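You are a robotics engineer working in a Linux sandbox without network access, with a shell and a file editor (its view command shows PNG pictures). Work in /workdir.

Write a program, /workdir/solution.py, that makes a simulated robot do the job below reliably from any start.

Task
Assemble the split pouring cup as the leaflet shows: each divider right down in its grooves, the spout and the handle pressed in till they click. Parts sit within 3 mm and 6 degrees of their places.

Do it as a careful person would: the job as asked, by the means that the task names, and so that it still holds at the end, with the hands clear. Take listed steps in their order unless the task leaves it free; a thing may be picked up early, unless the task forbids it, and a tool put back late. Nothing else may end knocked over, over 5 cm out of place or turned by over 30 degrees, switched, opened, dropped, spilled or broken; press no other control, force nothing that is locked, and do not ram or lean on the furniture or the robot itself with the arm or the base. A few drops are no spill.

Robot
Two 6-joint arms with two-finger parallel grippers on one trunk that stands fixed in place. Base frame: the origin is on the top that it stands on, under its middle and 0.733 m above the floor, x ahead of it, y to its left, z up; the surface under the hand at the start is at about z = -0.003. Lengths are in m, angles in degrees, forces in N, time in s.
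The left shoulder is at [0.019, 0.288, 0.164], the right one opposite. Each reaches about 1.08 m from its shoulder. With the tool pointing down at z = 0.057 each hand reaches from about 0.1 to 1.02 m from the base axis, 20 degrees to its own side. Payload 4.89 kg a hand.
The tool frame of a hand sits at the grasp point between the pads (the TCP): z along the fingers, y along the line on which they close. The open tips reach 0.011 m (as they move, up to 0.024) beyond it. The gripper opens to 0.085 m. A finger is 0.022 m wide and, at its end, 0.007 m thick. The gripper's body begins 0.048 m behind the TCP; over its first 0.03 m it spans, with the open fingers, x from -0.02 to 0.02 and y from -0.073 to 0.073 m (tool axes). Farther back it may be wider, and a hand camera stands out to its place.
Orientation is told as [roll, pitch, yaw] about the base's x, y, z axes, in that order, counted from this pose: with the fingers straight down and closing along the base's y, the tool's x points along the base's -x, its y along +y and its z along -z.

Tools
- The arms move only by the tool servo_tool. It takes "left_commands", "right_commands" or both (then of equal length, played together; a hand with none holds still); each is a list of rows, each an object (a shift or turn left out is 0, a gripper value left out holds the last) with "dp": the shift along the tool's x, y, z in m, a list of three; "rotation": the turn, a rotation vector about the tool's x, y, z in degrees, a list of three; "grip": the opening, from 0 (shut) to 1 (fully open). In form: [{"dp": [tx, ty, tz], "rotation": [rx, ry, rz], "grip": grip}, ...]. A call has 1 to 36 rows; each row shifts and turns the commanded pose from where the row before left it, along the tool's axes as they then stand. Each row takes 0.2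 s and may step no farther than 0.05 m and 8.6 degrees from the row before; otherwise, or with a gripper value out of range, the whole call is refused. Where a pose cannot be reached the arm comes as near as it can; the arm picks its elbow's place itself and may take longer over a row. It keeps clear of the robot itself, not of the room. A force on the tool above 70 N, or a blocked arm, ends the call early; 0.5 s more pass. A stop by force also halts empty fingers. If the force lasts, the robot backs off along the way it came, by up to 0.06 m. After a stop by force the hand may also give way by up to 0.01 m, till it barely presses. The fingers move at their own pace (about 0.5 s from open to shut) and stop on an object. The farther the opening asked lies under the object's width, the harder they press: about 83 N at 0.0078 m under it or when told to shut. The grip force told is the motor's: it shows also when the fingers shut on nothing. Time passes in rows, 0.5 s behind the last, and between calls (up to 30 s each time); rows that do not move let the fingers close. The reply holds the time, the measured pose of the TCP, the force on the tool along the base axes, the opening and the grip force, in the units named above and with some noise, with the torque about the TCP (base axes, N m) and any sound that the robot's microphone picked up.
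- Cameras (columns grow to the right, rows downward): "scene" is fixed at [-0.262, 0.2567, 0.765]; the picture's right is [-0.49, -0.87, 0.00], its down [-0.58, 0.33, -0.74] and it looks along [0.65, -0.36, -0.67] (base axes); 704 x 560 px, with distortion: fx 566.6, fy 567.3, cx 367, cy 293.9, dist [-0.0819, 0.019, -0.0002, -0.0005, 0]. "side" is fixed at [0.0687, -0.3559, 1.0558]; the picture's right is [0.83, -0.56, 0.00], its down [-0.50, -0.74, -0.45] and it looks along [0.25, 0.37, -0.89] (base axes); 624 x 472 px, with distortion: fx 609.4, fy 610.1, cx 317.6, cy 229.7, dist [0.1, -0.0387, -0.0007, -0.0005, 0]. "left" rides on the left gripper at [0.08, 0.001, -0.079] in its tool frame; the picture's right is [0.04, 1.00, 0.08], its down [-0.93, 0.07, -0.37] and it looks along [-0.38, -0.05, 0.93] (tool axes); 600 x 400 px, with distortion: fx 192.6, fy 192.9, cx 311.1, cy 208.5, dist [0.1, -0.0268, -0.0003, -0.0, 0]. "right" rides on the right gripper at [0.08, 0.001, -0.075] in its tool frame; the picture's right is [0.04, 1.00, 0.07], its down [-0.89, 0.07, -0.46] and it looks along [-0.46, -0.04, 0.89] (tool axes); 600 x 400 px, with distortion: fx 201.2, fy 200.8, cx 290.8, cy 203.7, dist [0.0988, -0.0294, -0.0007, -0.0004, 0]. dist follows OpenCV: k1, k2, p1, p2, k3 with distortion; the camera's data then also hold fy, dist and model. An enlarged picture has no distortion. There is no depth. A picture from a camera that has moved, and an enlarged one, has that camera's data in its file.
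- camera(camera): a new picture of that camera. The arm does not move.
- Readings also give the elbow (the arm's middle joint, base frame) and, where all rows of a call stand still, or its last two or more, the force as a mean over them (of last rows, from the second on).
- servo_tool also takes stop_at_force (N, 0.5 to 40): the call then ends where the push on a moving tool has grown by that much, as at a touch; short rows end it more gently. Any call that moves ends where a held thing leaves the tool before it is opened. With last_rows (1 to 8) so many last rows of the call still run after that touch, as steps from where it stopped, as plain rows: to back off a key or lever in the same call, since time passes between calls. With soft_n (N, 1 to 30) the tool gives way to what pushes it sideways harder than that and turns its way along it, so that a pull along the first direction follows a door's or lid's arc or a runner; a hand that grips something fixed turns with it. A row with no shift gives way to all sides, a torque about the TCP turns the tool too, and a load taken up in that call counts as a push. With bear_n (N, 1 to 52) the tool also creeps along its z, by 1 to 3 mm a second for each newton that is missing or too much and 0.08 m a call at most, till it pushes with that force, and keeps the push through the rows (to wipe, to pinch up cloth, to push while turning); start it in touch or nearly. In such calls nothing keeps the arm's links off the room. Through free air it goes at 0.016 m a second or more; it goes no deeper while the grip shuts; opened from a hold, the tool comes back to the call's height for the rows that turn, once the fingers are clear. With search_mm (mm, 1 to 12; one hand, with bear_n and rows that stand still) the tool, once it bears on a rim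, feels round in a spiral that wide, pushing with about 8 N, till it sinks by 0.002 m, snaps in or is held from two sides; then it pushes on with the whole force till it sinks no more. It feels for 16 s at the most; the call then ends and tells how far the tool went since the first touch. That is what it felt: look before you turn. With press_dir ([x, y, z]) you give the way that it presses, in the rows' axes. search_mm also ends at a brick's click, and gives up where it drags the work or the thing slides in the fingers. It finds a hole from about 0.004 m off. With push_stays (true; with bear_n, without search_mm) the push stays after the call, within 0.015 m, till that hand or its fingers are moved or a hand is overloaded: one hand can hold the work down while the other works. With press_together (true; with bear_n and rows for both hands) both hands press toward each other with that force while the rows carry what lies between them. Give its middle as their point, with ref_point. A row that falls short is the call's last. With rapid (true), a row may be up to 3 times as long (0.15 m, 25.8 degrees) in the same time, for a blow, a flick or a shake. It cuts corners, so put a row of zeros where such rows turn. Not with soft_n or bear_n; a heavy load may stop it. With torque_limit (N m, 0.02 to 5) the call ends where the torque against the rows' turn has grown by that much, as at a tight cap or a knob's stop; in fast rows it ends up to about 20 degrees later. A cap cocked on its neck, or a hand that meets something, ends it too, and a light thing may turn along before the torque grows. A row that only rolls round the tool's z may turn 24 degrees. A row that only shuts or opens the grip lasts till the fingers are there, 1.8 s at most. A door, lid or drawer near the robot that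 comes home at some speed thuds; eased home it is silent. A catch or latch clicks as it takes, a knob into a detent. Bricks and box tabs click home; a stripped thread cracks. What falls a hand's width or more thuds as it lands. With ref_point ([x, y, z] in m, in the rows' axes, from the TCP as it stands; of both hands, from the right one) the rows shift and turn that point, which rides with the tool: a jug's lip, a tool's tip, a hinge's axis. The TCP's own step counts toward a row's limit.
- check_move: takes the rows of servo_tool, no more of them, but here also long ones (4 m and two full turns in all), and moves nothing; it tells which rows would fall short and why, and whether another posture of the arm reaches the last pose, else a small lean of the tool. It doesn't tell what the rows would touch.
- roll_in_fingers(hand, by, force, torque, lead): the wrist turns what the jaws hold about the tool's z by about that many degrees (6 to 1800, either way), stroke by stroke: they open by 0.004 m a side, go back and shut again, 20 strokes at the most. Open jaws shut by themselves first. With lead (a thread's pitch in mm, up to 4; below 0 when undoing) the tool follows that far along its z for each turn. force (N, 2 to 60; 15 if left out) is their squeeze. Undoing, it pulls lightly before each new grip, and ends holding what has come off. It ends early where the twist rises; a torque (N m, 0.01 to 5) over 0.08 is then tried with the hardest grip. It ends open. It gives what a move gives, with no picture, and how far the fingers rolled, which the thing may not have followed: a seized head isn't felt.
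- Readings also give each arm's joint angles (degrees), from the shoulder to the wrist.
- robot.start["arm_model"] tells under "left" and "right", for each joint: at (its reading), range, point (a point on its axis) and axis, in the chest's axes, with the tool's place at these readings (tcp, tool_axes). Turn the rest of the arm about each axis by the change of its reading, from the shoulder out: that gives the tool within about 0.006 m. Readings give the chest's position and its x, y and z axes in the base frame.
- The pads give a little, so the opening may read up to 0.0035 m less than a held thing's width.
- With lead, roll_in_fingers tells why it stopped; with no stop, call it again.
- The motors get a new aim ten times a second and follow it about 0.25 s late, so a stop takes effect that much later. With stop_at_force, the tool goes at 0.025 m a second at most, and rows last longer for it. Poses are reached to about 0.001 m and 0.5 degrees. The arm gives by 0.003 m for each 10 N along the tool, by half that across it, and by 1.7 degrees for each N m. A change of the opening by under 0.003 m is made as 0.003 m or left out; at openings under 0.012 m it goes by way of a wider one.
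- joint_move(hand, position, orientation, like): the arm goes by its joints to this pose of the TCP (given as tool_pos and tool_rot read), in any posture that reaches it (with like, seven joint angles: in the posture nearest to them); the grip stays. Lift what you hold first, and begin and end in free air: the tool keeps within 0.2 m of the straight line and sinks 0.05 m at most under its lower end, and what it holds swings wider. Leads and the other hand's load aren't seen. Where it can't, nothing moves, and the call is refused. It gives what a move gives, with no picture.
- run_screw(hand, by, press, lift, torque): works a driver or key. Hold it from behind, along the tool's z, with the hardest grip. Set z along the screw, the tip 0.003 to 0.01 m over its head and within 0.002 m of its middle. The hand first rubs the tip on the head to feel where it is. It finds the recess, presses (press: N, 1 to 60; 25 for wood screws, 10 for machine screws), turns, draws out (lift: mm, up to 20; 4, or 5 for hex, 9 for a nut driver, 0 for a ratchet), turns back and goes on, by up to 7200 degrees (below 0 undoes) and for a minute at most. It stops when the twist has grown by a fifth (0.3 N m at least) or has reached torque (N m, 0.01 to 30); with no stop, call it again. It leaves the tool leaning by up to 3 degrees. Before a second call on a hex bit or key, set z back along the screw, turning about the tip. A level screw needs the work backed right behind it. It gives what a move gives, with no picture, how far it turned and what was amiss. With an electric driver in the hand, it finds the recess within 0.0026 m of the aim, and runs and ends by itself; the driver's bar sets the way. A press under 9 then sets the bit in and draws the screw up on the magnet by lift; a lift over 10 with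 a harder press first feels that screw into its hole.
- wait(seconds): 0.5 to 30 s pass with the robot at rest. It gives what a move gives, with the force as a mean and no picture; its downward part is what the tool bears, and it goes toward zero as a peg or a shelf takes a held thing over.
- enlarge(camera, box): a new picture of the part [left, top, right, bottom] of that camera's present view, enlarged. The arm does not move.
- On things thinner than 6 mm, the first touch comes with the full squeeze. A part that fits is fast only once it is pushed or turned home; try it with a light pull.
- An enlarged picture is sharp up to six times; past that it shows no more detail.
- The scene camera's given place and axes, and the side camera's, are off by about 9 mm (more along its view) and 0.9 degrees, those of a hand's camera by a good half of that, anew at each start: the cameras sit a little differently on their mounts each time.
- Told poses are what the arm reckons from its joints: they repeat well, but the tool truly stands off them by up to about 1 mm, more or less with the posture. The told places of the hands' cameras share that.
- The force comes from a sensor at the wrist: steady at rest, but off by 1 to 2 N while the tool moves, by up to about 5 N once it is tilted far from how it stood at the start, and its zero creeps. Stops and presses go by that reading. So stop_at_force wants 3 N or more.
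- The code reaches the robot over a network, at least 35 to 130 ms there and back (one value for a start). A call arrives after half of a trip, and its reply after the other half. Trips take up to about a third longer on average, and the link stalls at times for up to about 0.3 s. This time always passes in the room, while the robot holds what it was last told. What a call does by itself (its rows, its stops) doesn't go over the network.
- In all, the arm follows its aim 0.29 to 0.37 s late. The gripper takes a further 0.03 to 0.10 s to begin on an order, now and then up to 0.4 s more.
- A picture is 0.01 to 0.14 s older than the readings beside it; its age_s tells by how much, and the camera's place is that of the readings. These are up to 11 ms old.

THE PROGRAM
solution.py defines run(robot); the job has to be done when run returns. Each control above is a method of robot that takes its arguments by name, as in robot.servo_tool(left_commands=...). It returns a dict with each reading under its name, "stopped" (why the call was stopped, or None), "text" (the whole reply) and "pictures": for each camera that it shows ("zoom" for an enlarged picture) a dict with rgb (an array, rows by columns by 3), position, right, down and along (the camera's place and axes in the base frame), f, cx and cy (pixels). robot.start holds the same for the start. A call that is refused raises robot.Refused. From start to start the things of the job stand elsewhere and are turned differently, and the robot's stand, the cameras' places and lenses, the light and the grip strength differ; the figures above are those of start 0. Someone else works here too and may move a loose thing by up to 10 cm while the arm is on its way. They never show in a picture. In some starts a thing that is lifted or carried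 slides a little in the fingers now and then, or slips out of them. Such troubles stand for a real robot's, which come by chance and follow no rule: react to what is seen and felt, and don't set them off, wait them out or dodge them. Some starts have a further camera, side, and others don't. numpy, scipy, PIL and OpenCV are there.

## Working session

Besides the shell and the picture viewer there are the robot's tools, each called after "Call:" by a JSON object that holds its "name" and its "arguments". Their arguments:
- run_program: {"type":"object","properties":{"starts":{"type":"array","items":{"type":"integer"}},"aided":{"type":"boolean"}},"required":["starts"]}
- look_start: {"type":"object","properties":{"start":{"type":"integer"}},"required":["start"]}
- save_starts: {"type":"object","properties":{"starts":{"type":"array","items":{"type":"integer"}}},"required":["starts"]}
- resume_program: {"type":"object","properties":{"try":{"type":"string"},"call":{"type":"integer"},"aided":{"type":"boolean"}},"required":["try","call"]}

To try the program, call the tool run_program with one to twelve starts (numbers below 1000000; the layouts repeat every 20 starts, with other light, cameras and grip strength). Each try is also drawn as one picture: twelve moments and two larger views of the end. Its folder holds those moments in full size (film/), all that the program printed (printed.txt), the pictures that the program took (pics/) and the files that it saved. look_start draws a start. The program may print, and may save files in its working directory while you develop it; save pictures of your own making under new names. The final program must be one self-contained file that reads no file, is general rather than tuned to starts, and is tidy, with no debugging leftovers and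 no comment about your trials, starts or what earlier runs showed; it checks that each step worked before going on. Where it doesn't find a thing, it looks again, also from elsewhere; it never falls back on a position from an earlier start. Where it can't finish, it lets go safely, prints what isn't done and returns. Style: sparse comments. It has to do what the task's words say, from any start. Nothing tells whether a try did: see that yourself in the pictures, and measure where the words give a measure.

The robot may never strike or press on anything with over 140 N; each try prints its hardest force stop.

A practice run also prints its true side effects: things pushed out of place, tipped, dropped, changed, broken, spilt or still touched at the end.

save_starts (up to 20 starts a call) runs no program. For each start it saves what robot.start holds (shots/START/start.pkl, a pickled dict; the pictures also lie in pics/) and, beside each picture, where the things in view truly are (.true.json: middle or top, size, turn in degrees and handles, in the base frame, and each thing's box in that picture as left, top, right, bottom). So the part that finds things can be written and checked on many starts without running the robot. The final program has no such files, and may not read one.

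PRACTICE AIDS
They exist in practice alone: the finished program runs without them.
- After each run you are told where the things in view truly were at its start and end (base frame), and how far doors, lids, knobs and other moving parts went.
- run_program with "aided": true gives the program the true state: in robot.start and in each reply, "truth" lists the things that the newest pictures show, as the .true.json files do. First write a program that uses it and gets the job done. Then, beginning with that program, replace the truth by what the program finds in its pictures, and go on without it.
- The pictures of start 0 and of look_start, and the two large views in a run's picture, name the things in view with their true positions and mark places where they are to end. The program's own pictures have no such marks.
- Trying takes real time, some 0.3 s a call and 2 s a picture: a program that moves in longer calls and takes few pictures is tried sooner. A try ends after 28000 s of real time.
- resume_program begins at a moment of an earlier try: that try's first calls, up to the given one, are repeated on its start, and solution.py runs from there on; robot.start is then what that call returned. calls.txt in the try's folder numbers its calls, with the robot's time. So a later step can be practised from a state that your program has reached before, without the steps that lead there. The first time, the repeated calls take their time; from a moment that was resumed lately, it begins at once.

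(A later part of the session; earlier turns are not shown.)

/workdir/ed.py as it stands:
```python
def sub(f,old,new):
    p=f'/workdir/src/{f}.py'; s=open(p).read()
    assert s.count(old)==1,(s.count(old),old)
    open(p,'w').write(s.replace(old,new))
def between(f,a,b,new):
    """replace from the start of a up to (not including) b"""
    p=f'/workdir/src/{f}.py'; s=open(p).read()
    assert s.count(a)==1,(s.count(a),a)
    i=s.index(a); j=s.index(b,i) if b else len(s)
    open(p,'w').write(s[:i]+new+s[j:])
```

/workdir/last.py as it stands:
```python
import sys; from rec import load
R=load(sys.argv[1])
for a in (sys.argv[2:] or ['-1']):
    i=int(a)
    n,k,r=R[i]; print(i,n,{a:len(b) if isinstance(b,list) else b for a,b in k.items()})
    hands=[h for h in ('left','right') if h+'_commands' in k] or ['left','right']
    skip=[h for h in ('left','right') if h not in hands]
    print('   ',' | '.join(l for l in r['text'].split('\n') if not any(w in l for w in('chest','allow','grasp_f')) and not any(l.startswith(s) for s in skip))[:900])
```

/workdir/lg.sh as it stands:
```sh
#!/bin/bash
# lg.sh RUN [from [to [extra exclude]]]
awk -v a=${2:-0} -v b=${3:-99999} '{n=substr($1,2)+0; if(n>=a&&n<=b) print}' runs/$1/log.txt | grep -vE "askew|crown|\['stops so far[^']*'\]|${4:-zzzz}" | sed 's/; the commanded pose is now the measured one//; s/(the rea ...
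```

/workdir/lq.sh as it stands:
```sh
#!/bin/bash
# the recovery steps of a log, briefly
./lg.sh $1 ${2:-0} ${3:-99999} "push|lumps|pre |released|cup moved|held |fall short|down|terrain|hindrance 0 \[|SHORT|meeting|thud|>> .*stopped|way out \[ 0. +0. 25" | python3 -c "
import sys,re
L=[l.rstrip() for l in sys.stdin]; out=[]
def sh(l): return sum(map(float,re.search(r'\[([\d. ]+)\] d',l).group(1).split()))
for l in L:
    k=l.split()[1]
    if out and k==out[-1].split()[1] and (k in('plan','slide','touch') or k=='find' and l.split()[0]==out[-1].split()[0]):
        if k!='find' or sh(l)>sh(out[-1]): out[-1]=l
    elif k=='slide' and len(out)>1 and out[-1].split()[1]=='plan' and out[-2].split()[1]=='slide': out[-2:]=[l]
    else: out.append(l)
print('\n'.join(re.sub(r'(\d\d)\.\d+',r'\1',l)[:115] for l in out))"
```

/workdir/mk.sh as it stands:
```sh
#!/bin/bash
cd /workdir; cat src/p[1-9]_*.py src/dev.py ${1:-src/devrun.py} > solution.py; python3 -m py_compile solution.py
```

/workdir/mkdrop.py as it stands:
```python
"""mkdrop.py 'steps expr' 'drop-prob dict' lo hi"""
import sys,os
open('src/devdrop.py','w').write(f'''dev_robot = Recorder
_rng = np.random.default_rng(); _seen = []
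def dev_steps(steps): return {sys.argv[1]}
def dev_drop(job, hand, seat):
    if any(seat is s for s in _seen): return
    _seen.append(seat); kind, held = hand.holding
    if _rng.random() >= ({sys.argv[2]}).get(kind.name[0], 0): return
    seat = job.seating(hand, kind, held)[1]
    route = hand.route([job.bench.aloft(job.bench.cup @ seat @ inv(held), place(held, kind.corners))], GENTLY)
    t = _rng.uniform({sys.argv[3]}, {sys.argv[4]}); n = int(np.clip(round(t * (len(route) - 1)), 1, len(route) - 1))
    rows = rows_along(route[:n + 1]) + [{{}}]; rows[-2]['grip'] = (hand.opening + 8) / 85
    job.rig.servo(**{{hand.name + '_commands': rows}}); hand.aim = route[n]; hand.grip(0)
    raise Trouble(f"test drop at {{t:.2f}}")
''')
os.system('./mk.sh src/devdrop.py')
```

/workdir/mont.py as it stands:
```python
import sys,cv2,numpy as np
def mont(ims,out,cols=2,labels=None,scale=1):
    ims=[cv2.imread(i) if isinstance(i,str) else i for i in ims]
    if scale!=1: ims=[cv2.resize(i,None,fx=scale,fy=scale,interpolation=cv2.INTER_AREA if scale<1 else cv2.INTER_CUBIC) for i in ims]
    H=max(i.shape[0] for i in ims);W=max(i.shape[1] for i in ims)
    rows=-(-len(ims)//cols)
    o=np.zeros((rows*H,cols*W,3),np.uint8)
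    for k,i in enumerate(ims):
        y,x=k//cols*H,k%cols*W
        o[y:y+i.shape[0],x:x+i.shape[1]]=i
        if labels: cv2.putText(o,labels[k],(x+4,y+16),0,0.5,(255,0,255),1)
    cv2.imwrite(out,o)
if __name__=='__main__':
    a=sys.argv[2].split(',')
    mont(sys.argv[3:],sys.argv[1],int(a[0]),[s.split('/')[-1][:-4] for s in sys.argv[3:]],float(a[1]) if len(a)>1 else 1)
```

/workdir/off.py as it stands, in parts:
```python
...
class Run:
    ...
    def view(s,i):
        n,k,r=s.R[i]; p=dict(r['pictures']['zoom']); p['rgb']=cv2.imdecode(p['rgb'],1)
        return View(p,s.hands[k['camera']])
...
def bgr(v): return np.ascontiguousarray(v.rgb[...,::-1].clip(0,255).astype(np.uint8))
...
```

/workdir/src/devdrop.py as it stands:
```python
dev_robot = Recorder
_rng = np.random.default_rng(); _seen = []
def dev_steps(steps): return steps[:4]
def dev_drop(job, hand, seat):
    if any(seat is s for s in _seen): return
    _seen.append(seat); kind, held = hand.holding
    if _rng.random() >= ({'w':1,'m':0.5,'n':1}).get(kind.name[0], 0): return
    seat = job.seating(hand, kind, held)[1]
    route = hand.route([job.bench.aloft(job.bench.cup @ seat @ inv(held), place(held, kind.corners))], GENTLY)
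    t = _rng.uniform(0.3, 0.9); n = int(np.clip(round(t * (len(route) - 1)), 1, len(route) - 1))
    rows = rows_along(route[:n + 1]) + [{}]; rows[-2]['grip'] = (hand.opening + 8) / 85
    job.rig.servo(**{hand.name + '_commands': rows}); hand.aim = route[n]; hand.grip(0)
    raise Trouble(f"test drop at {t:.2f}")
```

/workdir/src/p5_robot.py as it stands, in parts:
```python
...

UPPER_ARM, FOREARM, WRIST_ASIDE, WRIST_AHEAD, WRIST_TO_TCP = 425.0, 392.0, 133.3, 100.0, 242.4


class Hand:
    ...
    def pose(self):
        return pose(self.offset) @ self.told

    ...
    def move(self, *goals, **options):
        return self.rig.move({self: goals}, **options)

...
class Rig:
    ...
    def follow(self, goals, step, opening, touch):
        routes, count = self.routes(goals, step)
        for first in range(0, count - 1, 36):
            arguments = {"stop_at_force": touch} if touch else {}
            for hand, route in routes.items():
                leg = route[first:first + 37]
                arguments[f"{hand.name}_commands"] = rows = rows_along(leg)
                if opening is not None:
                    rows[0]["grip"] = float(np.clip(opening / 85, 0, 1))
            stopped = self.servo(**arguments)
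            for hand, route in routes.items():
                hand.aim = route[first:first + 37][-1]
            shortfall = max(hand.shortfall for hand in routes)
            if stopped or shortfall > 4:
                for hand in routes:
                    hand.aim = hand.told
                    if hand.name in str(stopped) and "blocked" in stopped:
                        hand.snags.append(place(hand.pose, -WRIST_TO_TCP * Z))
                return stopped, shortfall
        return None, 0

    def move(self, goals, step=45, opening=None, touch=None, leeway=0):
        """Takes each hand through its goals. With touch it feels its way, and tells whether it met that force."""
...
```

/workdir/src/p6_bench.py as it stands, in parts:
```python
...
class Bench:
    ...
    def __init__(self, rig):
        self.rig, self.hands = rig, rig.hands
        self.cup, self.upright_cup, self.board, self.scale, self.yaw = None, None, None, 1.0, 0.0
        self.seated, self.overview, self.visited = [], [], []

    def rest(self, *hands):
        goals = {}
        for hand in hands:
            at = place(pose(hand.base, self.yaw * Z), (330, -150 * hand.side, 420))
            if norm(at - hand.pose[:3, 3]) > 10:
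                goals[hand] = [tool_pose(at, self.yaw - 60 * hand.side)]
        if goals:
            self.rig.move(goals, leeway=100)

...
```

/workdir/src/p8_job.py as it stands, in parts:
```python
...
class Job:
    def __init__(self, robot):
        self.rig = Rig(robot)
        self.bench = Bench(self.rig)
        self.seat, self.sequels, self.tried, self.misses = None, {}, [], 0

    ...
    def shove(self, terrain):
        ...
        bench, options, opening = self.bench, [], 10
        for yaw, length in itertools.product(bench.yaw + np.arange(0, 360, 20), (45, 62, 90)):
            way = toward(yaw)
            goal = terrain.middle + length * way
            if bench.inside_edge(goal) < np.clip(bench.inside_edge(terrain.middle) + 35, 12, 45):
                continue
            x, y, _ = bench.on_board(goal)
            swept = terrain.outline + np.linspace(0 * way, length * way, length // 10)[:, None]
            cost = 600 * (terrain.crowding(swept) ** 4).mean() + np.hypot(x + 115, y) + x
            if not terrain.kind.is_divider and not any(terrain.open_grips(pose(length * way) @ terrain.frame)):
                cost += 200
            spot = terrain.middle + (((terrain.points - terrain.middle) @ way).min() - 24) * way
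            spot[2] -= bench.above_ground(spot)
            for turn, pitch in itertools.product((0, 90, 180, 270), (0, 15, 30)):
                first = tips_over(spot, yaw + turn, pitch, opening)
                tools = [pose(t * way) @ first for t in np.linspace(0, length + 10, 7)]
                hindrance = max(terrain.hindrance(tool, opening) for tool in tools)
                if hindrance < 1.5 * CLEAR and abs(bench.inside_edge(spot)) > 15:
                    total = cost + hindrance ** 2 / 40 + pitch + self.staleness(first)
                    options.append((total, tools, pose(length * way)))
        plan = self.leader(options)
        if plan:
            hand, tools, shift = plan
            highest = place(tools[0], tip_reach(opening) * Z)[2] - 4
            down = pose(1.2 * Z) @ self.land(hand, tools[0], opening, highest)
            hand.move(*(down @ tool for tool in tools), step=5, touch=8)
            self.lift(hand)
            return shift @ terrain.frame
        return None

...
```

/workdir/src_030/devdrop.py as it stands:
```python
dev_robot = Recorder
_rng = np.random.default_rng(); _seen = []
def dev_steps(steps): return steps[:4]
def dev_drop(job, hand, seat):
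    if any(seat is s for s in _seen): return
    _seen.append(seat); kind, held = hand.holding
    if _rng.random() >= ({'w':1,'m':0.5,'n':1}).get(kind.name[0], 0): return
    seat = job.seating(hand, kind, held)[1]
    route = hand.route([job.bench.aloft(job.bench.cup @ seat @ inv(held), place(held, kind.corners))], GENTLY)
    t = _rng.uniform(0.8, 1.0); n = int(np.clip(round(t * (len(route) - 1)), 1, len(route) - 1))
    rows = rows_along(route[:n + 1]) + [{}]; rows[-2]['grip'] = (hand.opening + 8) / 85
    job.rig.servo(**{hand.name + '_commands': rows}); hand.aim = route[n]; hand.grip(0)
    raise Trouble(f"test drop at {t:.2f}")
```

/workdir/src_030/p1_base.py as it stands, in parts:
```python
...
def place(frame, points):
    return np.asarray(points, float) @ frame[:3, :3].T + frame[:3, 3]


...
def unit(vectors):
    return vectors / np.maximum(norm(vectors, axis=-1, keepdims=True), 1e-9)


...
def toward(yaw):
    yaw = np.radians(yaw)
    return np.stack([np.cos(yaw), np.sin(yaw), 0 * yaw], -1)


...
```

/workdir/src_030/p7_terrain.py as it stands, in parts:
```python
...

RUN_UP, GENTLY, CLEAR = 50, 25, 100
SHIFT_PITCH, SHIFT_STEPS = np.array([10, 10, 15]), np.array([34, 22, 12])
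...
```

Call:
{"name": "resume_program", "arguments": {"try": "030_start147", "call": 563}}

```text
start 147: the program ran to its end; ended at 821 s after 2 calls; force stops 0; side effects: split spout is still touched; picture: runs/033_start147/film.png
truly, at the start (base frame, m): wide divider middle [0.397, -0.222, 0.057], turned -76.0 degrees; medium divider middle [0.306, 0.147, 0.057], turned -76.0 degrees; medium divider middle [0.413, -0.285, 0.057], turned -76.0 degrees; narrow divider middle [0.382, -0.159, 0.057], turned -76.0 degrees; narrow divider middle [0.291, 0.21, 0.057], turned -76.0 degrees; cup spout middle [0.291, -0.217, 0.045], turned -116.0 degrees; cup handle middle [0.184, 0.162, 0.049], turned -151.0 degrees; split cup leaflet middle [0.57, 0.056, 0.127], turned -77.0 degrees; split pouring cup middle [0.344, -0.005, 0.046], turned -166.0 degrees; split cup work board middle [0.317, -0.012, 0.032], turned -76.0 degrees
truly, at the end (base frame, m): wide divider middle [0.343, -0.004, 0.057], turned 13.0 degrees; medium divider middle [0.328, -0.007, 0.057], turned -167.0 degrees; medium divider middle [0.358, 0.0, 0.057], turned 13.0 degrees; narrow divider middle [0.373, 0.003, 0.057], turned -167.0 degrees; narrow divider middle [0.313, -0.011, 0.057], turned -167.0 degrees; cup spout middle [0.29, -0.215, 0.07], turned -116.0 degrees; cup handle middle [0.184, 0.165, 0.049], turned -151.0 degrees; split pouring cup middle [0.343, -0.003, 0.046], turned -167.0 degrees; split cup work board middle [0.316, -0.009, 0.032], turned -76.0 degrees; split cup leaflet middle [0.572, 0.056, 0.127], turned -77.0 degrees
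time_s: 820.2
left_tool_pos: [0.4149, 0.3524, 0.5838]
left_tool_rot: [0.3, 0.2, -46.0]
left_force: [0.2, 0.0, -1.1]
left_wrist_torque: [0.01, 0.05, -0.02]
left_gripper_width: 0.0092
left_grasp_force: 0.0
left_joint angles: [-10.7, -9.8, 0.0, 61.5, 51.8, 90.3, -56.8]
left_elbow: [-0.009, 0.4, 0.5829]
right_tool_pos: [0.2826, -0.2103, 0.1]
right_tool_rot: [1.0, -1.4, 153.7]
right_force: [0.5, 0.4, -0.2]
right_wrist_torque: [-0.05, 0.07, -0.01]
right_gripper_width: 0.0372
right_grasp_force: 78.2
right_joint angles: [17.0, -19.7, 0.0, 143.7, 122.3, 89.7, -136.6]
right_elbow: [-0.0792, -0.4551, 0.564]
right joints allow a turn about the tool's z of: [310.0, -30.0]
chest position: [0.0001, 0.0001, 0.164]
chest axes: [[1.0, 0.0, 0.0], [0.0, 1.0, 0.0], [0.0, 0.0, 1.0]]
hardest press of base, trunk or arm so far: 66 N
stops so far: 3
[0.7, 0.3, 0.0] [-0.03, 0.1, -0.01]
```

```bash
cd /workdir && diff -r src_030 src | grep -c '^[<>]' && python3 mkdrop.py 'steps[:4]' "{'w':1,'m':0.5,'n':1}" 0.3 0.9 && wc -l solution.py
```

```text
39
1841 solution.py
```

Call:
{"name": "run_program", "arguments": {"starts": [147,2,16,8,5,18]}}

```text
start 147: the program ran to its end; ended at 984 s after 640 calls; force stops 0; side effects: none; picture: runs/034_start147/film.png
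truly, at the start (base frame, m): wide divider middle [0.397, -0.222, 0.057], turned -76.0 degrees; medium divider middle [0.306, 0.147, 0.057], turned -76.0 degrees; medium divider middle [0.413, -0.285, 0.057], turned -76.0 degrees; narrow divider middle [0.382, -0.159, 0.057], turned -76.0 degrees; narrow divider middle [0.291, 0.21, 0.057], turned -76.0 degrees; cup spout middle [0.291, -0.217, 0.045], turned -116.0 degrees; cup handle middle [0.184, 0.162, 0.049], turned -151.0 degrees; split cup leaflet middle [0.57, 0.056, 0.127], turned -77.0 degrees; split pouring cup middle [0.344, -0.005, 0.046], turned -166.0 degrees; split cup work board middle [0.317, -0.012, 0.032], turned -76.0 degrees
truly, at the end (base frame, m): wide divider middle [0.345, -0.006, 0.057], turned -171.0 degrees; medium divider middle [0.329, -0.008, 0.057], turned -171.0 degrees; medium divider middle [0.359, -0.003, 0.057], turned 9.0 degrees; narrow divider middle [0.315, -0.011, 0.057], turned 9.0 degrees; narrow divider middle [0.291, 0.212, 0.057], turned -76.0 degrees; cup spout middle [0.291, -0.217, 0.045], turned -116.0 degrees; cup handle middle [0.184, 0.162, 0.049], turned -151.0 degrees
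wide divider: test drop at 0.58
wide divider: the grip missed
medium divider: test drop at 0.86
narrow divider: test drop at 0.80
The cup is assembled.

start 2: the program ran to its end; ended at 1063 s after 708 calls; force stops 0; side effects: none; picture: runs/034_start2/film.png
truly, at the start (base frame, m): wide divider middle [0.333, -0.195, 0.059], turned -94.0 degrees; medium divider middle [0.361, 0.211, 0.059], turned -94.0 degrees; medium divider middle [0.328, -0.264, 0.059], turned -94.0 degrees; narrow divider middle [0.338, -0.126, 0.059], turned -94.0 degrees; narrow divider middle [0.366, 0.281, 0.059], turned -94.0 degrees; cup spout middle [0.226, -0.155, 0.047], turned -134.0 degrees; cup handle middle [0.241, 0.267, 0.051], turned -169.0 degrees; split cup leaflet middle [0.592, 0.013, 0.125], turned -94.0 degrees; split pouring cup middle [0.35, 0.044, 0.048], turned 176.0 degrees; split cup work board middle [0.32, 0.046, 0.033], turned -94.0 degrees
truly, at the end (base frame, m): wide divider middle [0.35, 0.044, 0.059], turned -4.0 degrees; medium divider middle [0.366, 0.042, 0.059], turned 176.0 degrees; medium divider middle [0.334, 0.044, 0.059], turned -4.0 degrees; narrow divider middle [0.317, 0.044, 0.059], turned -4.0 degrees; narrow divider middle [0.366, 0.281, 0.059], turned -94.0 degrees; cup spout middle [0.226, -0.155, 0.047], turned -134.0 degrees; cup handle middle [0.241, 0.267, 0.051], turned -169.0 degrees
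wide divider: test drop at 0.72
medium divider: test drop at 0.63
medium divider: stopped in row 3 (right hand): the held thing left the tool; the commanded pose is now the measured one
narrow divider: the narrow divider sticks
narrow divider: test drop at 0.66
The cup is assembled.

start 16: the program ran to its end; ended at 868 s after 544 calls; force stops 0; side effects: none; picture: runs/034_start16/film.png
truly, at the start (base frame, m): wide divider middle [0.415, -0.218, 0.059], turned -82.0 degrees; medium divider middle [0.365, 0.158, 0.059], turned -82.0 degrees; medium divider middle [0.424, -0.283, 0.059], turned -82.0 degrees; narrow divider middle [0.407, -0.154, 0.059], turned -82.0 degrees; narrow divider middle [0.357, 0.223, 0.059], turned -82.0 degrees; cup spout middle [0.31, -0.202, 0.047], turned -122.0 degrees; cup handle middle [0.245, 0.187, 0.051], turned -157.0 degrees; split cup leaflet middle [0.621, 0.023, 0.129], turned -82.0 degrees; split pouring cup middle [0.386, 0.003, 0.048], turned -172.0 degrees; split cup work board middle [0.358, 0.0, 0.034], turned -82.0 degrees
truly, at the end (base frame, m): wide divider middle [0.387, 0.003, 0.059], turned -172.0 degrees; medium divider middle [0.371, 0.001, 0.059], turned -172.0 degrees; medium divider middle [0.402, 0.006, 0.059], turned 8.0 degrees; narrow divider middle [0.356, 0.0, 0.059], turned -172.0 degrees; narrow divider middle [0.357, 0.223, 0.059], turned -82.0 degrees; cup spout middle [0.31, -0.202, 0.047], turned -122.0 degrees; cup handle middle [0.245, 0.187, 0.051], turned -157.0 degrees
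wide divider: test drop at 0.59
narrow divider: test drop at 0.71
The cup is assembled.

start 8: the program ran to its end; ended at 1182 s after 749 calls; force stops 0; side effects: none; picture: runs/034_start8/film.png
truly, at the start (base frame, m): wide divider middle [0.385, -0.22, 0.057], turned -92.0 degrees; medium divider middle [0.398, 0.168, 0.057], turned -92.0 degrees; medium divider middle [0.382, -0.286, 0.057], turned -92.0 degrees; narrow divider middle [0.387, -0.153, 0.057], turned -92.0 degrees; narrow divider middle [0.4, 0.234, 0.057], turned -92.0 degrees; cup spout middle [0.28, -0.17, 0.045], turned 45.0 degrees; cup handle middle [0.281, 0.217, 0.049], turned -167.0 degrees; split cup leaflet middle [0.623, 0.001, 0.125], turned -92.0 degrees; split pouring cup middle [0.392, 0.009, 0.046], turned 178.0 degrees; split cup work board middle [0.364, 0.01, 0.032], turned -92.0 degrees
truly, at the end (base frame, m): wide divider middle [0.392, 0.014, 0.057], turned -3.0 degrees; medium divider middle [0.408, 0.014, 0.057], turned -3.0 degrees; medium divider middle [0.376, 0.015, 0.057], turned -3.0 degrees; narrow divider middle [0.361, 0.015, 0.057], turned -3.0 degrees; narrow divider middle [0.4, 0.238, 0.057], turned -92.0 degrees; cup spout middle [0.273, -0.214, 0.02], turned -85.0 degrees; cup handle middle [0.281, 0.222, 0.049], turned -167.0 degrees
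wide divider: test drop at 0.76
medium divider: test drop at 0.68
narrow divider: test drop at 0.51
The cup is assembled.

start 5: the program ran to its end; ended at 747 s after 512 calls; force stops 0; side effects: none; picture: runs/034_start5/film.png
truly, at the start (base frame, m): wide divider middle [0.278, -0.19, 0.055], turned -104.0 degrees; medium divider middle [0.373, 0.191, 0.055], turned -104.0 degrees; medium divider middle [0.262, -0.255, 0.055], turned -104.0 degrees; narrow divider middle [0.294, -0.124, 0.055], turned -104.0 degrees; narrow divider middle [0.389, 0.256, 0.055], turned -104.0 degrees; cup spout middle [0.184, -0.134, 0.043], turned -144.0 degrees; cup handle middle [0.268, 0.264, 0.047], turned -179.0 degrees; split cup leaflet middle [0.558, -0.021, 0.123], turned -104.0 degrees; split pouring cup middle [0.334, 0.034, 0.044], turned 166.0 degrees; split cup work board middle [0.306, 0.041, 0.03], turned -104.0 degrees
truly, at the end (base frame, m): wide divider middle [0.335, 0.036, 0.055], turned -12.0 degrees; medium divider middle [0.319, 0.04, 0.055], turned 168.0 degrees; medium divider middle [0.35, 0.033, 0.055], turned 168.0 degrees; narrow divider middle [0.303, 0.042, 0.055], turned 168.0 degrees; narrow divider middle [0.389, 0.26, 0.055], turned -104.0 degrees; cup spout middle [0.184, -0.133, 0.043], turned -144.0 degrees; cup handle middle [0.268, 0.266, 0.047], turned -179.0 degrees
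wide divider: test drop at 0.79
wide divider: the grip missed
medium divider: test drop at 0.44
narrow divider: test drop at 0.40
narrow divider: the narrow divider sticks
The cup is assembled.

start 18: the program ran to its end; ended at 710 s after 471 calls; force stops 0; side effects: none; picture: runs/034_start18/film.png
truly, at the start (base frame, m): wide divider middle [0.275, -0.186, 0.058], turned -104.0 degrees; medium divider middle [0.37, 0.195, 0.058], turned -104.0 degrees; medium divider middle [0.259, -0.251, 0.058], turned -104.0 degrees; narrow divider middle [0.291, -0.121, 0.058], turned -104.0 degrees; narrow divider middle [0.386, 0.26, 0.058], turned -104.0 degrees; cup spout middle [0.175, -0.12, 0.046], turned 36.0 degrees; cup handle middle [0.265, 0.268, 0.05], turned -179.0 degrees; split cup leaflet middle [0.555, -0.018, 0.126], turned -104.0 degrees; split pouring cup middle [0.331, 0.038, 0.047], turned 166.0 degrees; split cup work board middle [0.303, 0.045, 0.032], turned -104.0 degrees
truly, at the end (base frame, m): wide divider middle [0.33, 0.037, 0.058], turned 167.0 degrees; medium divider middle [0.315, 0.04, 0.058], turned 167.0 degrees; medium divider middle [0.346, 0.034, 0.058], turned 167.0 degrees; narrow divider middle [0.3, 0.044, 0.058], turned 167.0 degrees; narrow divider middle [0.386, 0.26, 0.058], turned -104.0 degrees; cup spout middle [0.175, -0.12, 0.046], turned 36.0 degrees; cup handle middle [0.265, 0.268, 0.05], turned -179.0 degrees
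wide divider: stopped in row 7 (left hand): the held thing left the tool; the commanded pose is now the measured one
wide divider: test drop at 0.71
wide divider: stopped in row 6 (left hand): the arm was blocked (arm near the other arm); the commanded pose is now the measured one
wide divider: an arm fell short of its aim
wide divider: an arm fell short of its aim
narrow divider: test drop at 0.86
The cup is assembled.
```

```bash
cd /workdir && grep -h -E "leant|hardest press" runs/034*/log.txt | cut -c1-160 | sort | uniq -c | head; n=$(grep -m1 "near the other" runs/034_start18/log.txt | sed -E 's/\[([0-9]+)\].*/\1/'); echo $n; ./lg.sh 034_start18 $((n-28)) $((n+12)) | cut -c1-170 | tail -50; python3 last.py 034_start18 $((n-1)) $n | cut -c1-700
```

```text
142
[117] lumps wide [(41409, 84, -134, 12), (2359, -1, -231, 24), (396, -64, 0, 15), (266, 66, 0, 14), (119, 116, 132, 2)]
[123] find wide right [0. 0.33] d [ 82.9 -132.6 -0.5] r [24.4 88.1 58.7]
[125] find wide right [1. 0.89 1. ] d [ 86.6 -141. 1.7] r [89.1 17.5 16.8]
[125] terrain False 0.501 False
[125] slide 151.771 [-290.81 -62.78 -111.84] 00000000000010000000000000000000000000000000000000000
[125] slide 151.917 [-290.81 -62.78 -21.84] 00000000000010000000000000000000000000000000000000000
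[125] slide 152.153 [-290.81 -62.78 158.16] 000000000000100000000000000000000000000000000000000000000
[125] slide 154.435 [-283.46 -33.41 -111.84] 00000000000010000000000000000000000000000000000000000000
[125] slide 157.371 [-276.11 -4.03 -111.84] 00000000000010000000000000000000000000000000000000000000000
[125] slide 158.537 [-276.11 -4.03 -21.84] 00000000000010000000000000000000000000000000000000000000000000
[125] slide 155.551 [-283.46 -33.41 158.16] 000000000000100000000000000000000000000000000000000000000000
[125] slide 160.06 [-268.75 25.34 -111.84] 00000000000010000000000000000000000000000000000000000000000000
[125] slide 158.873 [-276.11 -4.03 158.16] 000000000000100000000000000000000000000000000000000000000000000
[125] slide 166.544 [-254.05 84.09 -111.84] 0000000000001000000000000000000000000000000000000000000000000000000
[125] slide 169.544 [-246.7 113.47 -111.84] 0000000000001000000000000000000000000000000000000000000000000000000000
[125] slide 169.736 [-254.05 84.09 -21.84] 000000000000100000000000000000000000000000000000000000000000000000000
[125] plan 333.976 left False 29.878 hindrance 0.0 [ 0. -11.28 89.9 ] [ 0. -0.94 0.34] (-103.99494627440357, ([ -0.33, -19.62, 0. ]))
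[127] touch 88.634 left -82.211 (-104.05275296036936, ([ 0., 0., -0.])) [ 101.68 -178.67 30.56] [ 90.84 -441.4 30.52]
[134] touched True -7.063 41.878
[136] gripped left 29.7 29.878 [-0.9 0.4 7.4] 20.1
[140] released 38.3 0.0 [-0.3 -0.2 -0.4]
[142] >> 224.4 ['stopped in row 6 (left hand): the arm was blocked (arm near the other arm)']
[142] TROUBLE stopped in row 6 (left hand): the arm was blocked (arm near the other arm)
[143] released 85.1 0.1 [-0.1 0.2 -0.7]
[144] >> 227.2 ['left hand out of reach, approached as far as the arm can: row 4 (row 4: the arm would meet the other arm; short by 0.005 m and 0.0 de
[144] SHORT 14.756
[145] >> 228.2 ['left hand out of reach, approached as far as the arm can: row 1 (row 1: the arm would meet the other arm; short by 0.008 m and 0.0 de
[146] released 85.1 0.2 [-0.2 -0.4 0. ]
[148] >> 232.7 ['left hand out of reach, approached as far as the arm can: row 2 (row 2: the arm would meet the other arm; short by 0.045 m and 1.0 de
[148] TROUBLE an arm fell short of its aim
[149] released 85.1 0.0 [-0.5 -0.2 -0.8]
[150] >> 235.0 ['left hand out of reach, approached as far as the arm can: row 1 (row 1: the arm would meet the other arm; short by 0.007 m and 0.0 de
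[151] released 85.1 0.0 [-0.6 -0.5 -0.3]
[153] >> 239.3 ['left hand out of reach, approached as far as the arm can: row 1 (row 1: the arm would meet the other arm; short by 0.012 m and 0.0 de
[153] TROUBLE an arm fell short of its aim
[154] released 85.1 0.2 [-0.3 -0.1 -0.7]
141 servo_tool {'left_commands': 6}
    time_s: 222.7 | left_tool_pos: [0.3116, -0.4126, 0.1488] | left_tool_rot: [0.1, 0.1, -103.8] | left_force: [-0.6, 0.0, -0.8] | left_wrist_torque: [0.01, -0.11, -0.01] | left_gripper_width: 0.0383 | left_joint angles: [64.4, 60.0, 0.0, 28.0, 87.9, 90.2, -39.4] | left_elbow: [0.2129, 0.085, 0.3771]
142 servo_tool {'left_commands': 19, 'right_commands': 19}
    time_s: 224.4 | left_tool_pos: [0.3454, -0.2441, 0.1799] | left_tool_rot: [-0.1, 3.6, -84.0] | left_force: [-0.5, -0.8, -0.6] | left_wrist_torque: [0.11, -0.05, 0.0] | left_gripper_width: 0.0851 | left_joint angles: [56.6, 34.9, 0.0, 67.8, 99.4, 91.6, -27.4] | left_elbow: [0.1882, 0.2139, 0.5132] | right_tool_pos: [0.3988, -0.2325, 0.4687] | right_tool_rot: [-0.5, 7.1, 22.1] | right_force: [-0.3, -0.9, 0.2] | right_wrist_torque: [0.09, -0.04, -0.01] | right_gripper_width: 0.0851 | right_joint angles: [9.9, -9.6, 0.0, 79.0, 62.5, 92.0, -12.0] | right_elbow: [-0.011, -0.425, 0.5829] | stops so far: 1 | stopped in row 6 (left hand): the arm was blocked (arm near the other arm); the commande
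```

```bash
cd /workdir && ./lq.sh 034_start8 | grep -vE "gripped|seated|bearing" | tail -48
```

```text
[315] meet medium right [0.99 0.55 0.97] d [ 0.9 -0.5 -5.2] r [ 0.5 -0.5 -0.1]
[368] find narrow right [0.98 0.8 ] d [ 1.4 -162 49. ] r [ 2.4 -0.2 0.1]
[378] TROUBLE test drop at 0.51
[415] find narrow right [0.24 0.16] d [ -73 -159 16] r [75 38 77. ]
[417] find narrow right [0.99 0.92 0.99] d [ -80. -156 14] r [ 58 -111 -99. ]
[417] touch 264 right 27 (27, ([-0., 15., 0.])) [-109 -92 31] [ -82 -140 31]
[425] touched True -4.61 10
[442] find narrow right [0.93 1. ] d [ -66 -174 17] r [ 72 -100 -78]
[444] find narrow right [0.91 0.88 0.98] d [ -66 -174 17] r [ 71 -103 -76]
[444] touch 326 right 7.873 (7.87333749794891, ([ 0., 0., -0.])) [ -77 -108 32. ] [ -68 -163 32. ]
[452] touched True -7.328 10
[469] find narrow right [0.34 0.34] d [ -79 -202 23. ] r [68 41 26]
[471] find narrow right [0.71 0.79 0.97] d [ -66 -190 15] r [ 38 -114 -78]
[471] touch 382 right 97 (97, ([ 0., 30., -0.])) [ -79 -115 28] [ -69 -169 28]
[476] touched True -2.013 10
[493] find narrow right [0. 0.] d [ -65 -194 -12] r [-56 -36 34]
[495] find narrow right [0.9 0.89 0.97] d [ -65 -190 16] r [ 37 -114 -78]
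[495] touch 314 right 7.873 (7.87333749794891, ([ 0., 0., -0.])) [ -76 -127 32. ] [ -67 -181 32. ]
[501] touched True -7.328 10
[518] find narrow right [0. 0.] d [ -66 -193 -5.4] r [-55 -38 35]
[520] find narrow right [0.88 0.88 0.96] d [ -66 -190. 15] r [-103 -35 43]
[520] touch 338 right -12 (-12, ([ 0., 0., -0.])) [ -55 -126 32. ] [ -65 -180 32. ]
[527] touched True -7.528 10
[544] find narrow right [0. 0.] d [ -67 -194 2.2] r [-56 -41 32. ]
[546] find narrow right [0.91 0.88 0.76] d [ -66 -190 15] r [-104. -34 42]
[546] touch 330 right 7.873 (7.87333749794891, ([ 0., 0., -0.])) [ -53 -264 32. ] [ -70 -166 32. ]
[554] touched True -7.228 10
[571] find narrow right [0.38 0.23] d [ -68 -185 18] r [-97 -34 44]
[573] find narrow right [0.84 0.64 0.91] d [ -69 -185 16] r [ 39 -112. -78. ]
[573] touch 297 right 27 (27, ([0., 0., 0.])) [-103 -126 32. ] [ -76 -173 32. ]
[578] touched True -7.228 10
[595] find narrow right [0.98 1. ] d [ -40 -193. 16. ] r [ 28 122 78]
[597] find narrow right [0.99 0.98 0.98] d [ -56 -193 18] r [ 35 -110 -73]
[597] touch 301 right 7.873 (7.87333749794891, ([ 0., 0., -0.])) [ -67 -131 32. ] [ -58 -185 32. ]
[603] touched True -7.328 10
[620] find narrow right [1. 1.] d [ -55 -194 16] r [ 34 -108 -69]
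[622] find narrow right [0.98 1. 0.72] d [ -55 -194 18] r [ 37. -108 -71]
[622] touch 481 right 27 (27, ([0., 0., 0.])) [ -89 -135 32. ] [ -62 -183 32. ]
[630] touched True -7.328 10
[647] find narrow right [0. 0.17] d [ -39 -194 6.1] r [-60. -85. 39]
[649] find narrow right [0.85 0.95 0.76] d [ -37 -196 17] r [-90. -53 89]
[649] touch 391 right 47 (47, ([0., 0., 0.])) [ -87 -154 32. ] [ -45 -190 32. ]
[657] touched True -7.228 10
[675] find narrow right [0. 0.] d [ -29 -197. 8.1] r [-49 -80 48]
[677] find narrow right [0.66 0.93 0.59] d [ -29. -196 17] r [ 47 -80 -47]
[677] plan 356 left False 29 hindrance 2.32 [ 0. -4. 84] [ 0. -1. 0.] (-2.264836421147322, ([-28, -0.06, 0. ]))
[685] way out [-15. 0. 3.]
[694] meet narrow right [0.91 0.65 1. ] d [ 0.4 -0.6 1.2] r [-0.4 0.1 0.3]
```

View /workdir/runs/034_start8/film.png

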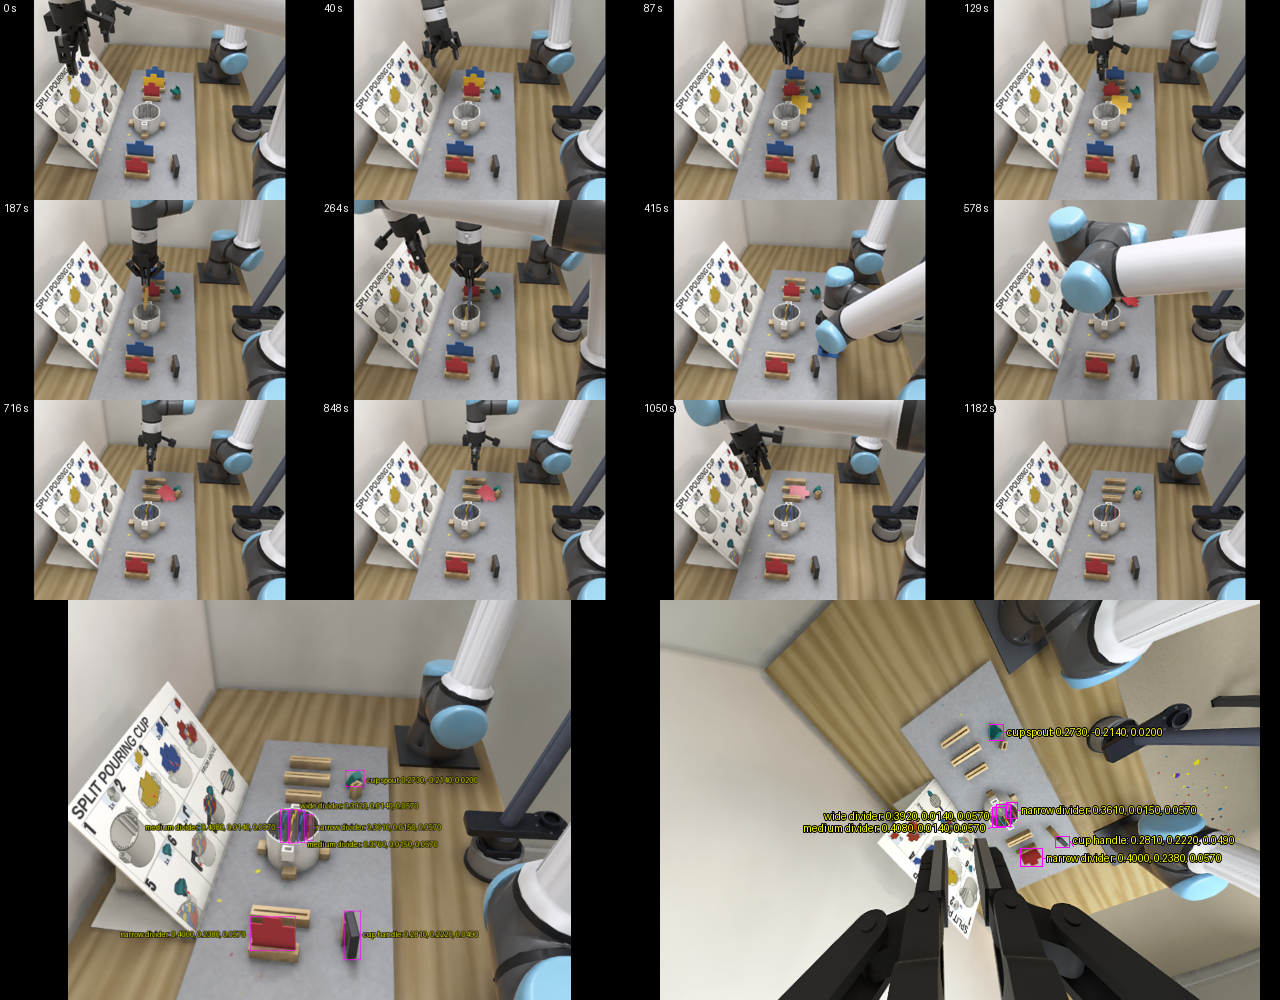

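```bash
cd /workdir && grep -E "terrain" runs/034_start8/log.txt | tail -12 | tr '\n' ';'; python3 - <<'E'
from off import *
d=Run('034_start8')
ims=[]
for c in (417,444,471,495,546,573,597,622,649,677):
    im=bgr(d.view(c)); im=cv2.resize(im,(330,330)); cv2.putText(im,str(c),(5,20),0,0.7,(255,255,255),2); ims.append(im)
mont(ims,'v/a.png',5,scale=0.8)
E
```

```text
[368] terrain True 87.6 False;[417] terrain False 16.547 False;[444] terrain False 20.512 False;[471] terrain False 19.865 False;[495] terrain False 20.2 False;[520] terrain False 19.77 False;[546] terrain False 19.966 False;[573] terrain False 19.042 False;[597] terrain False 23.247 False;[622] terrain False 23.133 False;[649] terrain False 28.703 False;[677] terrain False 28.812 False;
```

View /workdir/v/a.png

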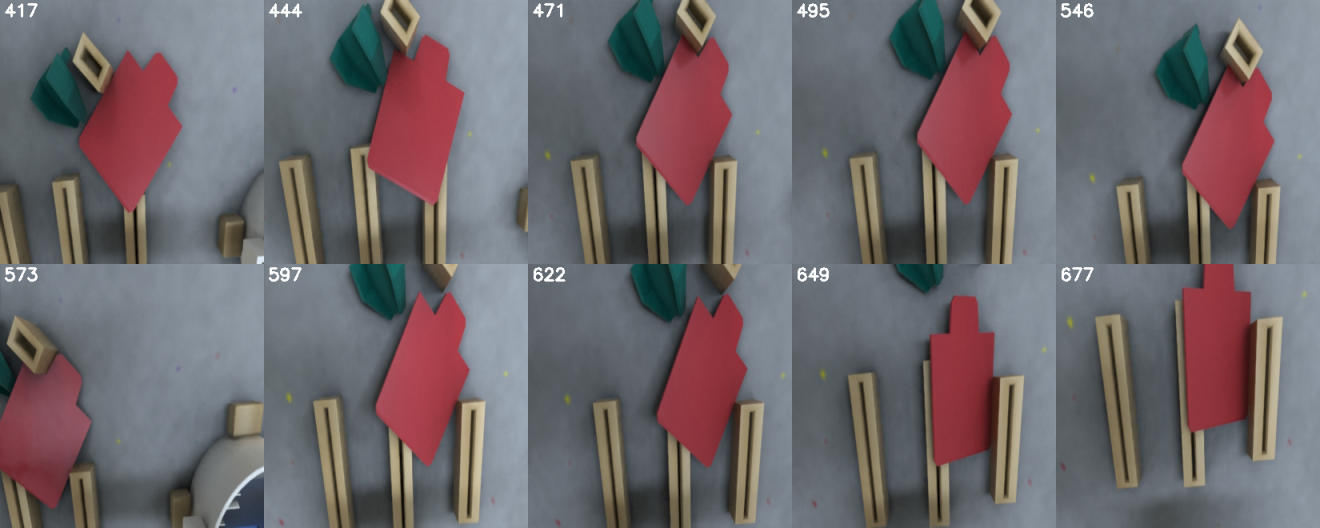

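```bash
cd /workdir && python3 - <<'E'
from ed import *
sub('p5_robot','''if hand.name in str(stopped) and "blocked" in stopped:''','''if f"{hand.name} hand" in str(stopped) and "something outside" in stopped:''')
sub('p6_bench','''    def rest(self, *hands):
        goals = {}
''','''    def uncross(self):
        """Draws a hand that reaches far across back from under the other arm."""
        for hand in self.hands:
            if hand.side * hand.pose[1, 3] < -180:
                hand.move(pose(-hand.pose[1, 3] * toward(self.yaw + 90)) @ hand.pose, step=GENTLY, leeway=100)

    def rest(self, *hands):
        goals = {}
''')
E
grep -n "rest(" src/p[5-8]*.py | cut -c1-140
```

```text
src/p6_bench.py:23:    def rest(self, *hands):
src/p6_bench.py:33:        self.rest(self.rig.other(hand))
src/p6_bench.py:108:                self.rest(self.rig.other(hand))
src/p8_job.py:250:        self.bench.rest(taker)
src/p8_job.py:287:        self.bench.rest(giver)
src/p8_job.py:351:        self.bench.rest(self.rig.other(hand))
src/p8_job.py:372:            bench.rest(watcher)
src/p8_job.py:381:        bench.rest(self.rig.other(hand))
src/p8_job.py:394:        bench.rest(self.rig.other(hand))
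src/p8_job.py:413:            self.bench.rest(hand)
```

```bash
cd /workdir && python3 - <<'E'
from ed import *
between('p6_bench','    def uncross(self):','            at = place(pose(hand.base, self.yaw * Z)','''    def uncross(self, *hands):
        """Draws a hand that reaches far across back from under the other arm."""
        for hand in hands:
            if hand.side * hand.pose[1, 3] < -180:
                hand.move(pose(-hand.pose[1, 3] * toward(self.yaw + 90)) @ hand.pose, step=GENTLY, leeway=100)

    def rest(self, *hands):
        self.uncross(*hands)
        goals = {}
        for hand in hands:
''')
sub('p6_bench','''        self.overview, self.visited = [], []
        for places''','''        self.overview, self.visited = [], []
        self.uncross(*self.hands)
        for places''')
sub('p7_terrain','RUN_UP, GENTLY, CLEAR = 50, 25, 100','RUN_UP, CLEAR = 50, 100')
sub('p5_robot','''133.3, 100.0, 242.4
''','''133.3, 100.0, 242.4
GENTLY = 25  # mm a row
''')
sub('p8_job','self.seat, self.sequels, self.tried, self.misses = None, {}, [], 0','self.seat, self.sequels, self.tried, self.shoves, self.misses = None, {}, [], [], 0')
sub('p8_job','''np.hypot(x + 115, y) + x
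''','''np.hypot(x + 115, y) + x
            cost += 200 * sum(way @ old > 0.5 for start, old in self.shoves if norm(start - terrain.middle) < 20)
''')
sub('p8_job','''            hand, tools, shift = plan
''','''            hand, tools, shift = plan
            self.shoves.append((terrain.middle, unit(shift[:3, 3])))
''')
E
diff -r src_030 src -x 'dev*' | grep '^>' | cut -c1-130 | sed -n 14,60p; python3 mkdrop.py 'steps' "{'w':0.7,'m':0.3,'n':0.5,'s':0.5,'h':0.5}" 0.3 0.9
```

```text
> ELBOW_BEYOND_BASE, ELBOW_BEYOND_CUP, WRIST_OVER_CUP, TOO_HARD = 80, 590, 100, 500
>     def uncross(self, *hands):
>         """Draws a hand that reaches far across back from under the other arm."""
>         for hand in hands:
>             if hand.side * hand.pose[1, 3] < -180:
>                 hand.move(pose(-hand.pose[1, 3] * toward(self.yaw + 90)) @ hand.pose, step=GENTLY, leeway=100)
> 
>         self.uncross(*hands)
>     def cramped(self, hand, tool, wrist):
>         """Whether the gripper or the wrist may meet the robot, the backdrop or the things on the board."""
>         points = np.vstack([place(tool, gripper_points(20)), wrist + 40 * (self.board[:3, 0] - Z)])
>         return (norm(tool[:2, 3]) < 85 or norm((wrist[-1] - self.rig.other(hand).base)[:2]) < 140
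>                 or wrist[:, 2].min() < height(self.cup) + WRIST_OVER_CUP or self.meets_backdrop(points).any())
> 
>         """What speaks against these tool poses: little room, the wrist's range, places where the arm was blocked."""
>             elbow, wrist = hand.joints(tool)
>             if elbow is None or self.cramped(hand, tool, wrist):
>                          + 300 * sum(norm(wrist[-1] - snag) < 100 for snag in hand.snags)
>         self.uncross(*self.hands)
> RUN_UP, CLEAR = 50, 100
>         self.seat, self.sequels, self.tried, self.shoves, self.misses = None, {}, [], [], 0
>             cost += 200 * sum(way @ old > 0.5 for start, old in self.shoves if norm(start - terrain.middle) < 20)
>             self.shoves.append((terrain.middle, unit(shift[:3, 3])))
>         hand.move(*self.approach(tool), opening=grip.opening)
>             if max(effort, self.bench.effort(taker, *goals[taker])) < TOO_HARD and self.rig.can_move(goals):
```

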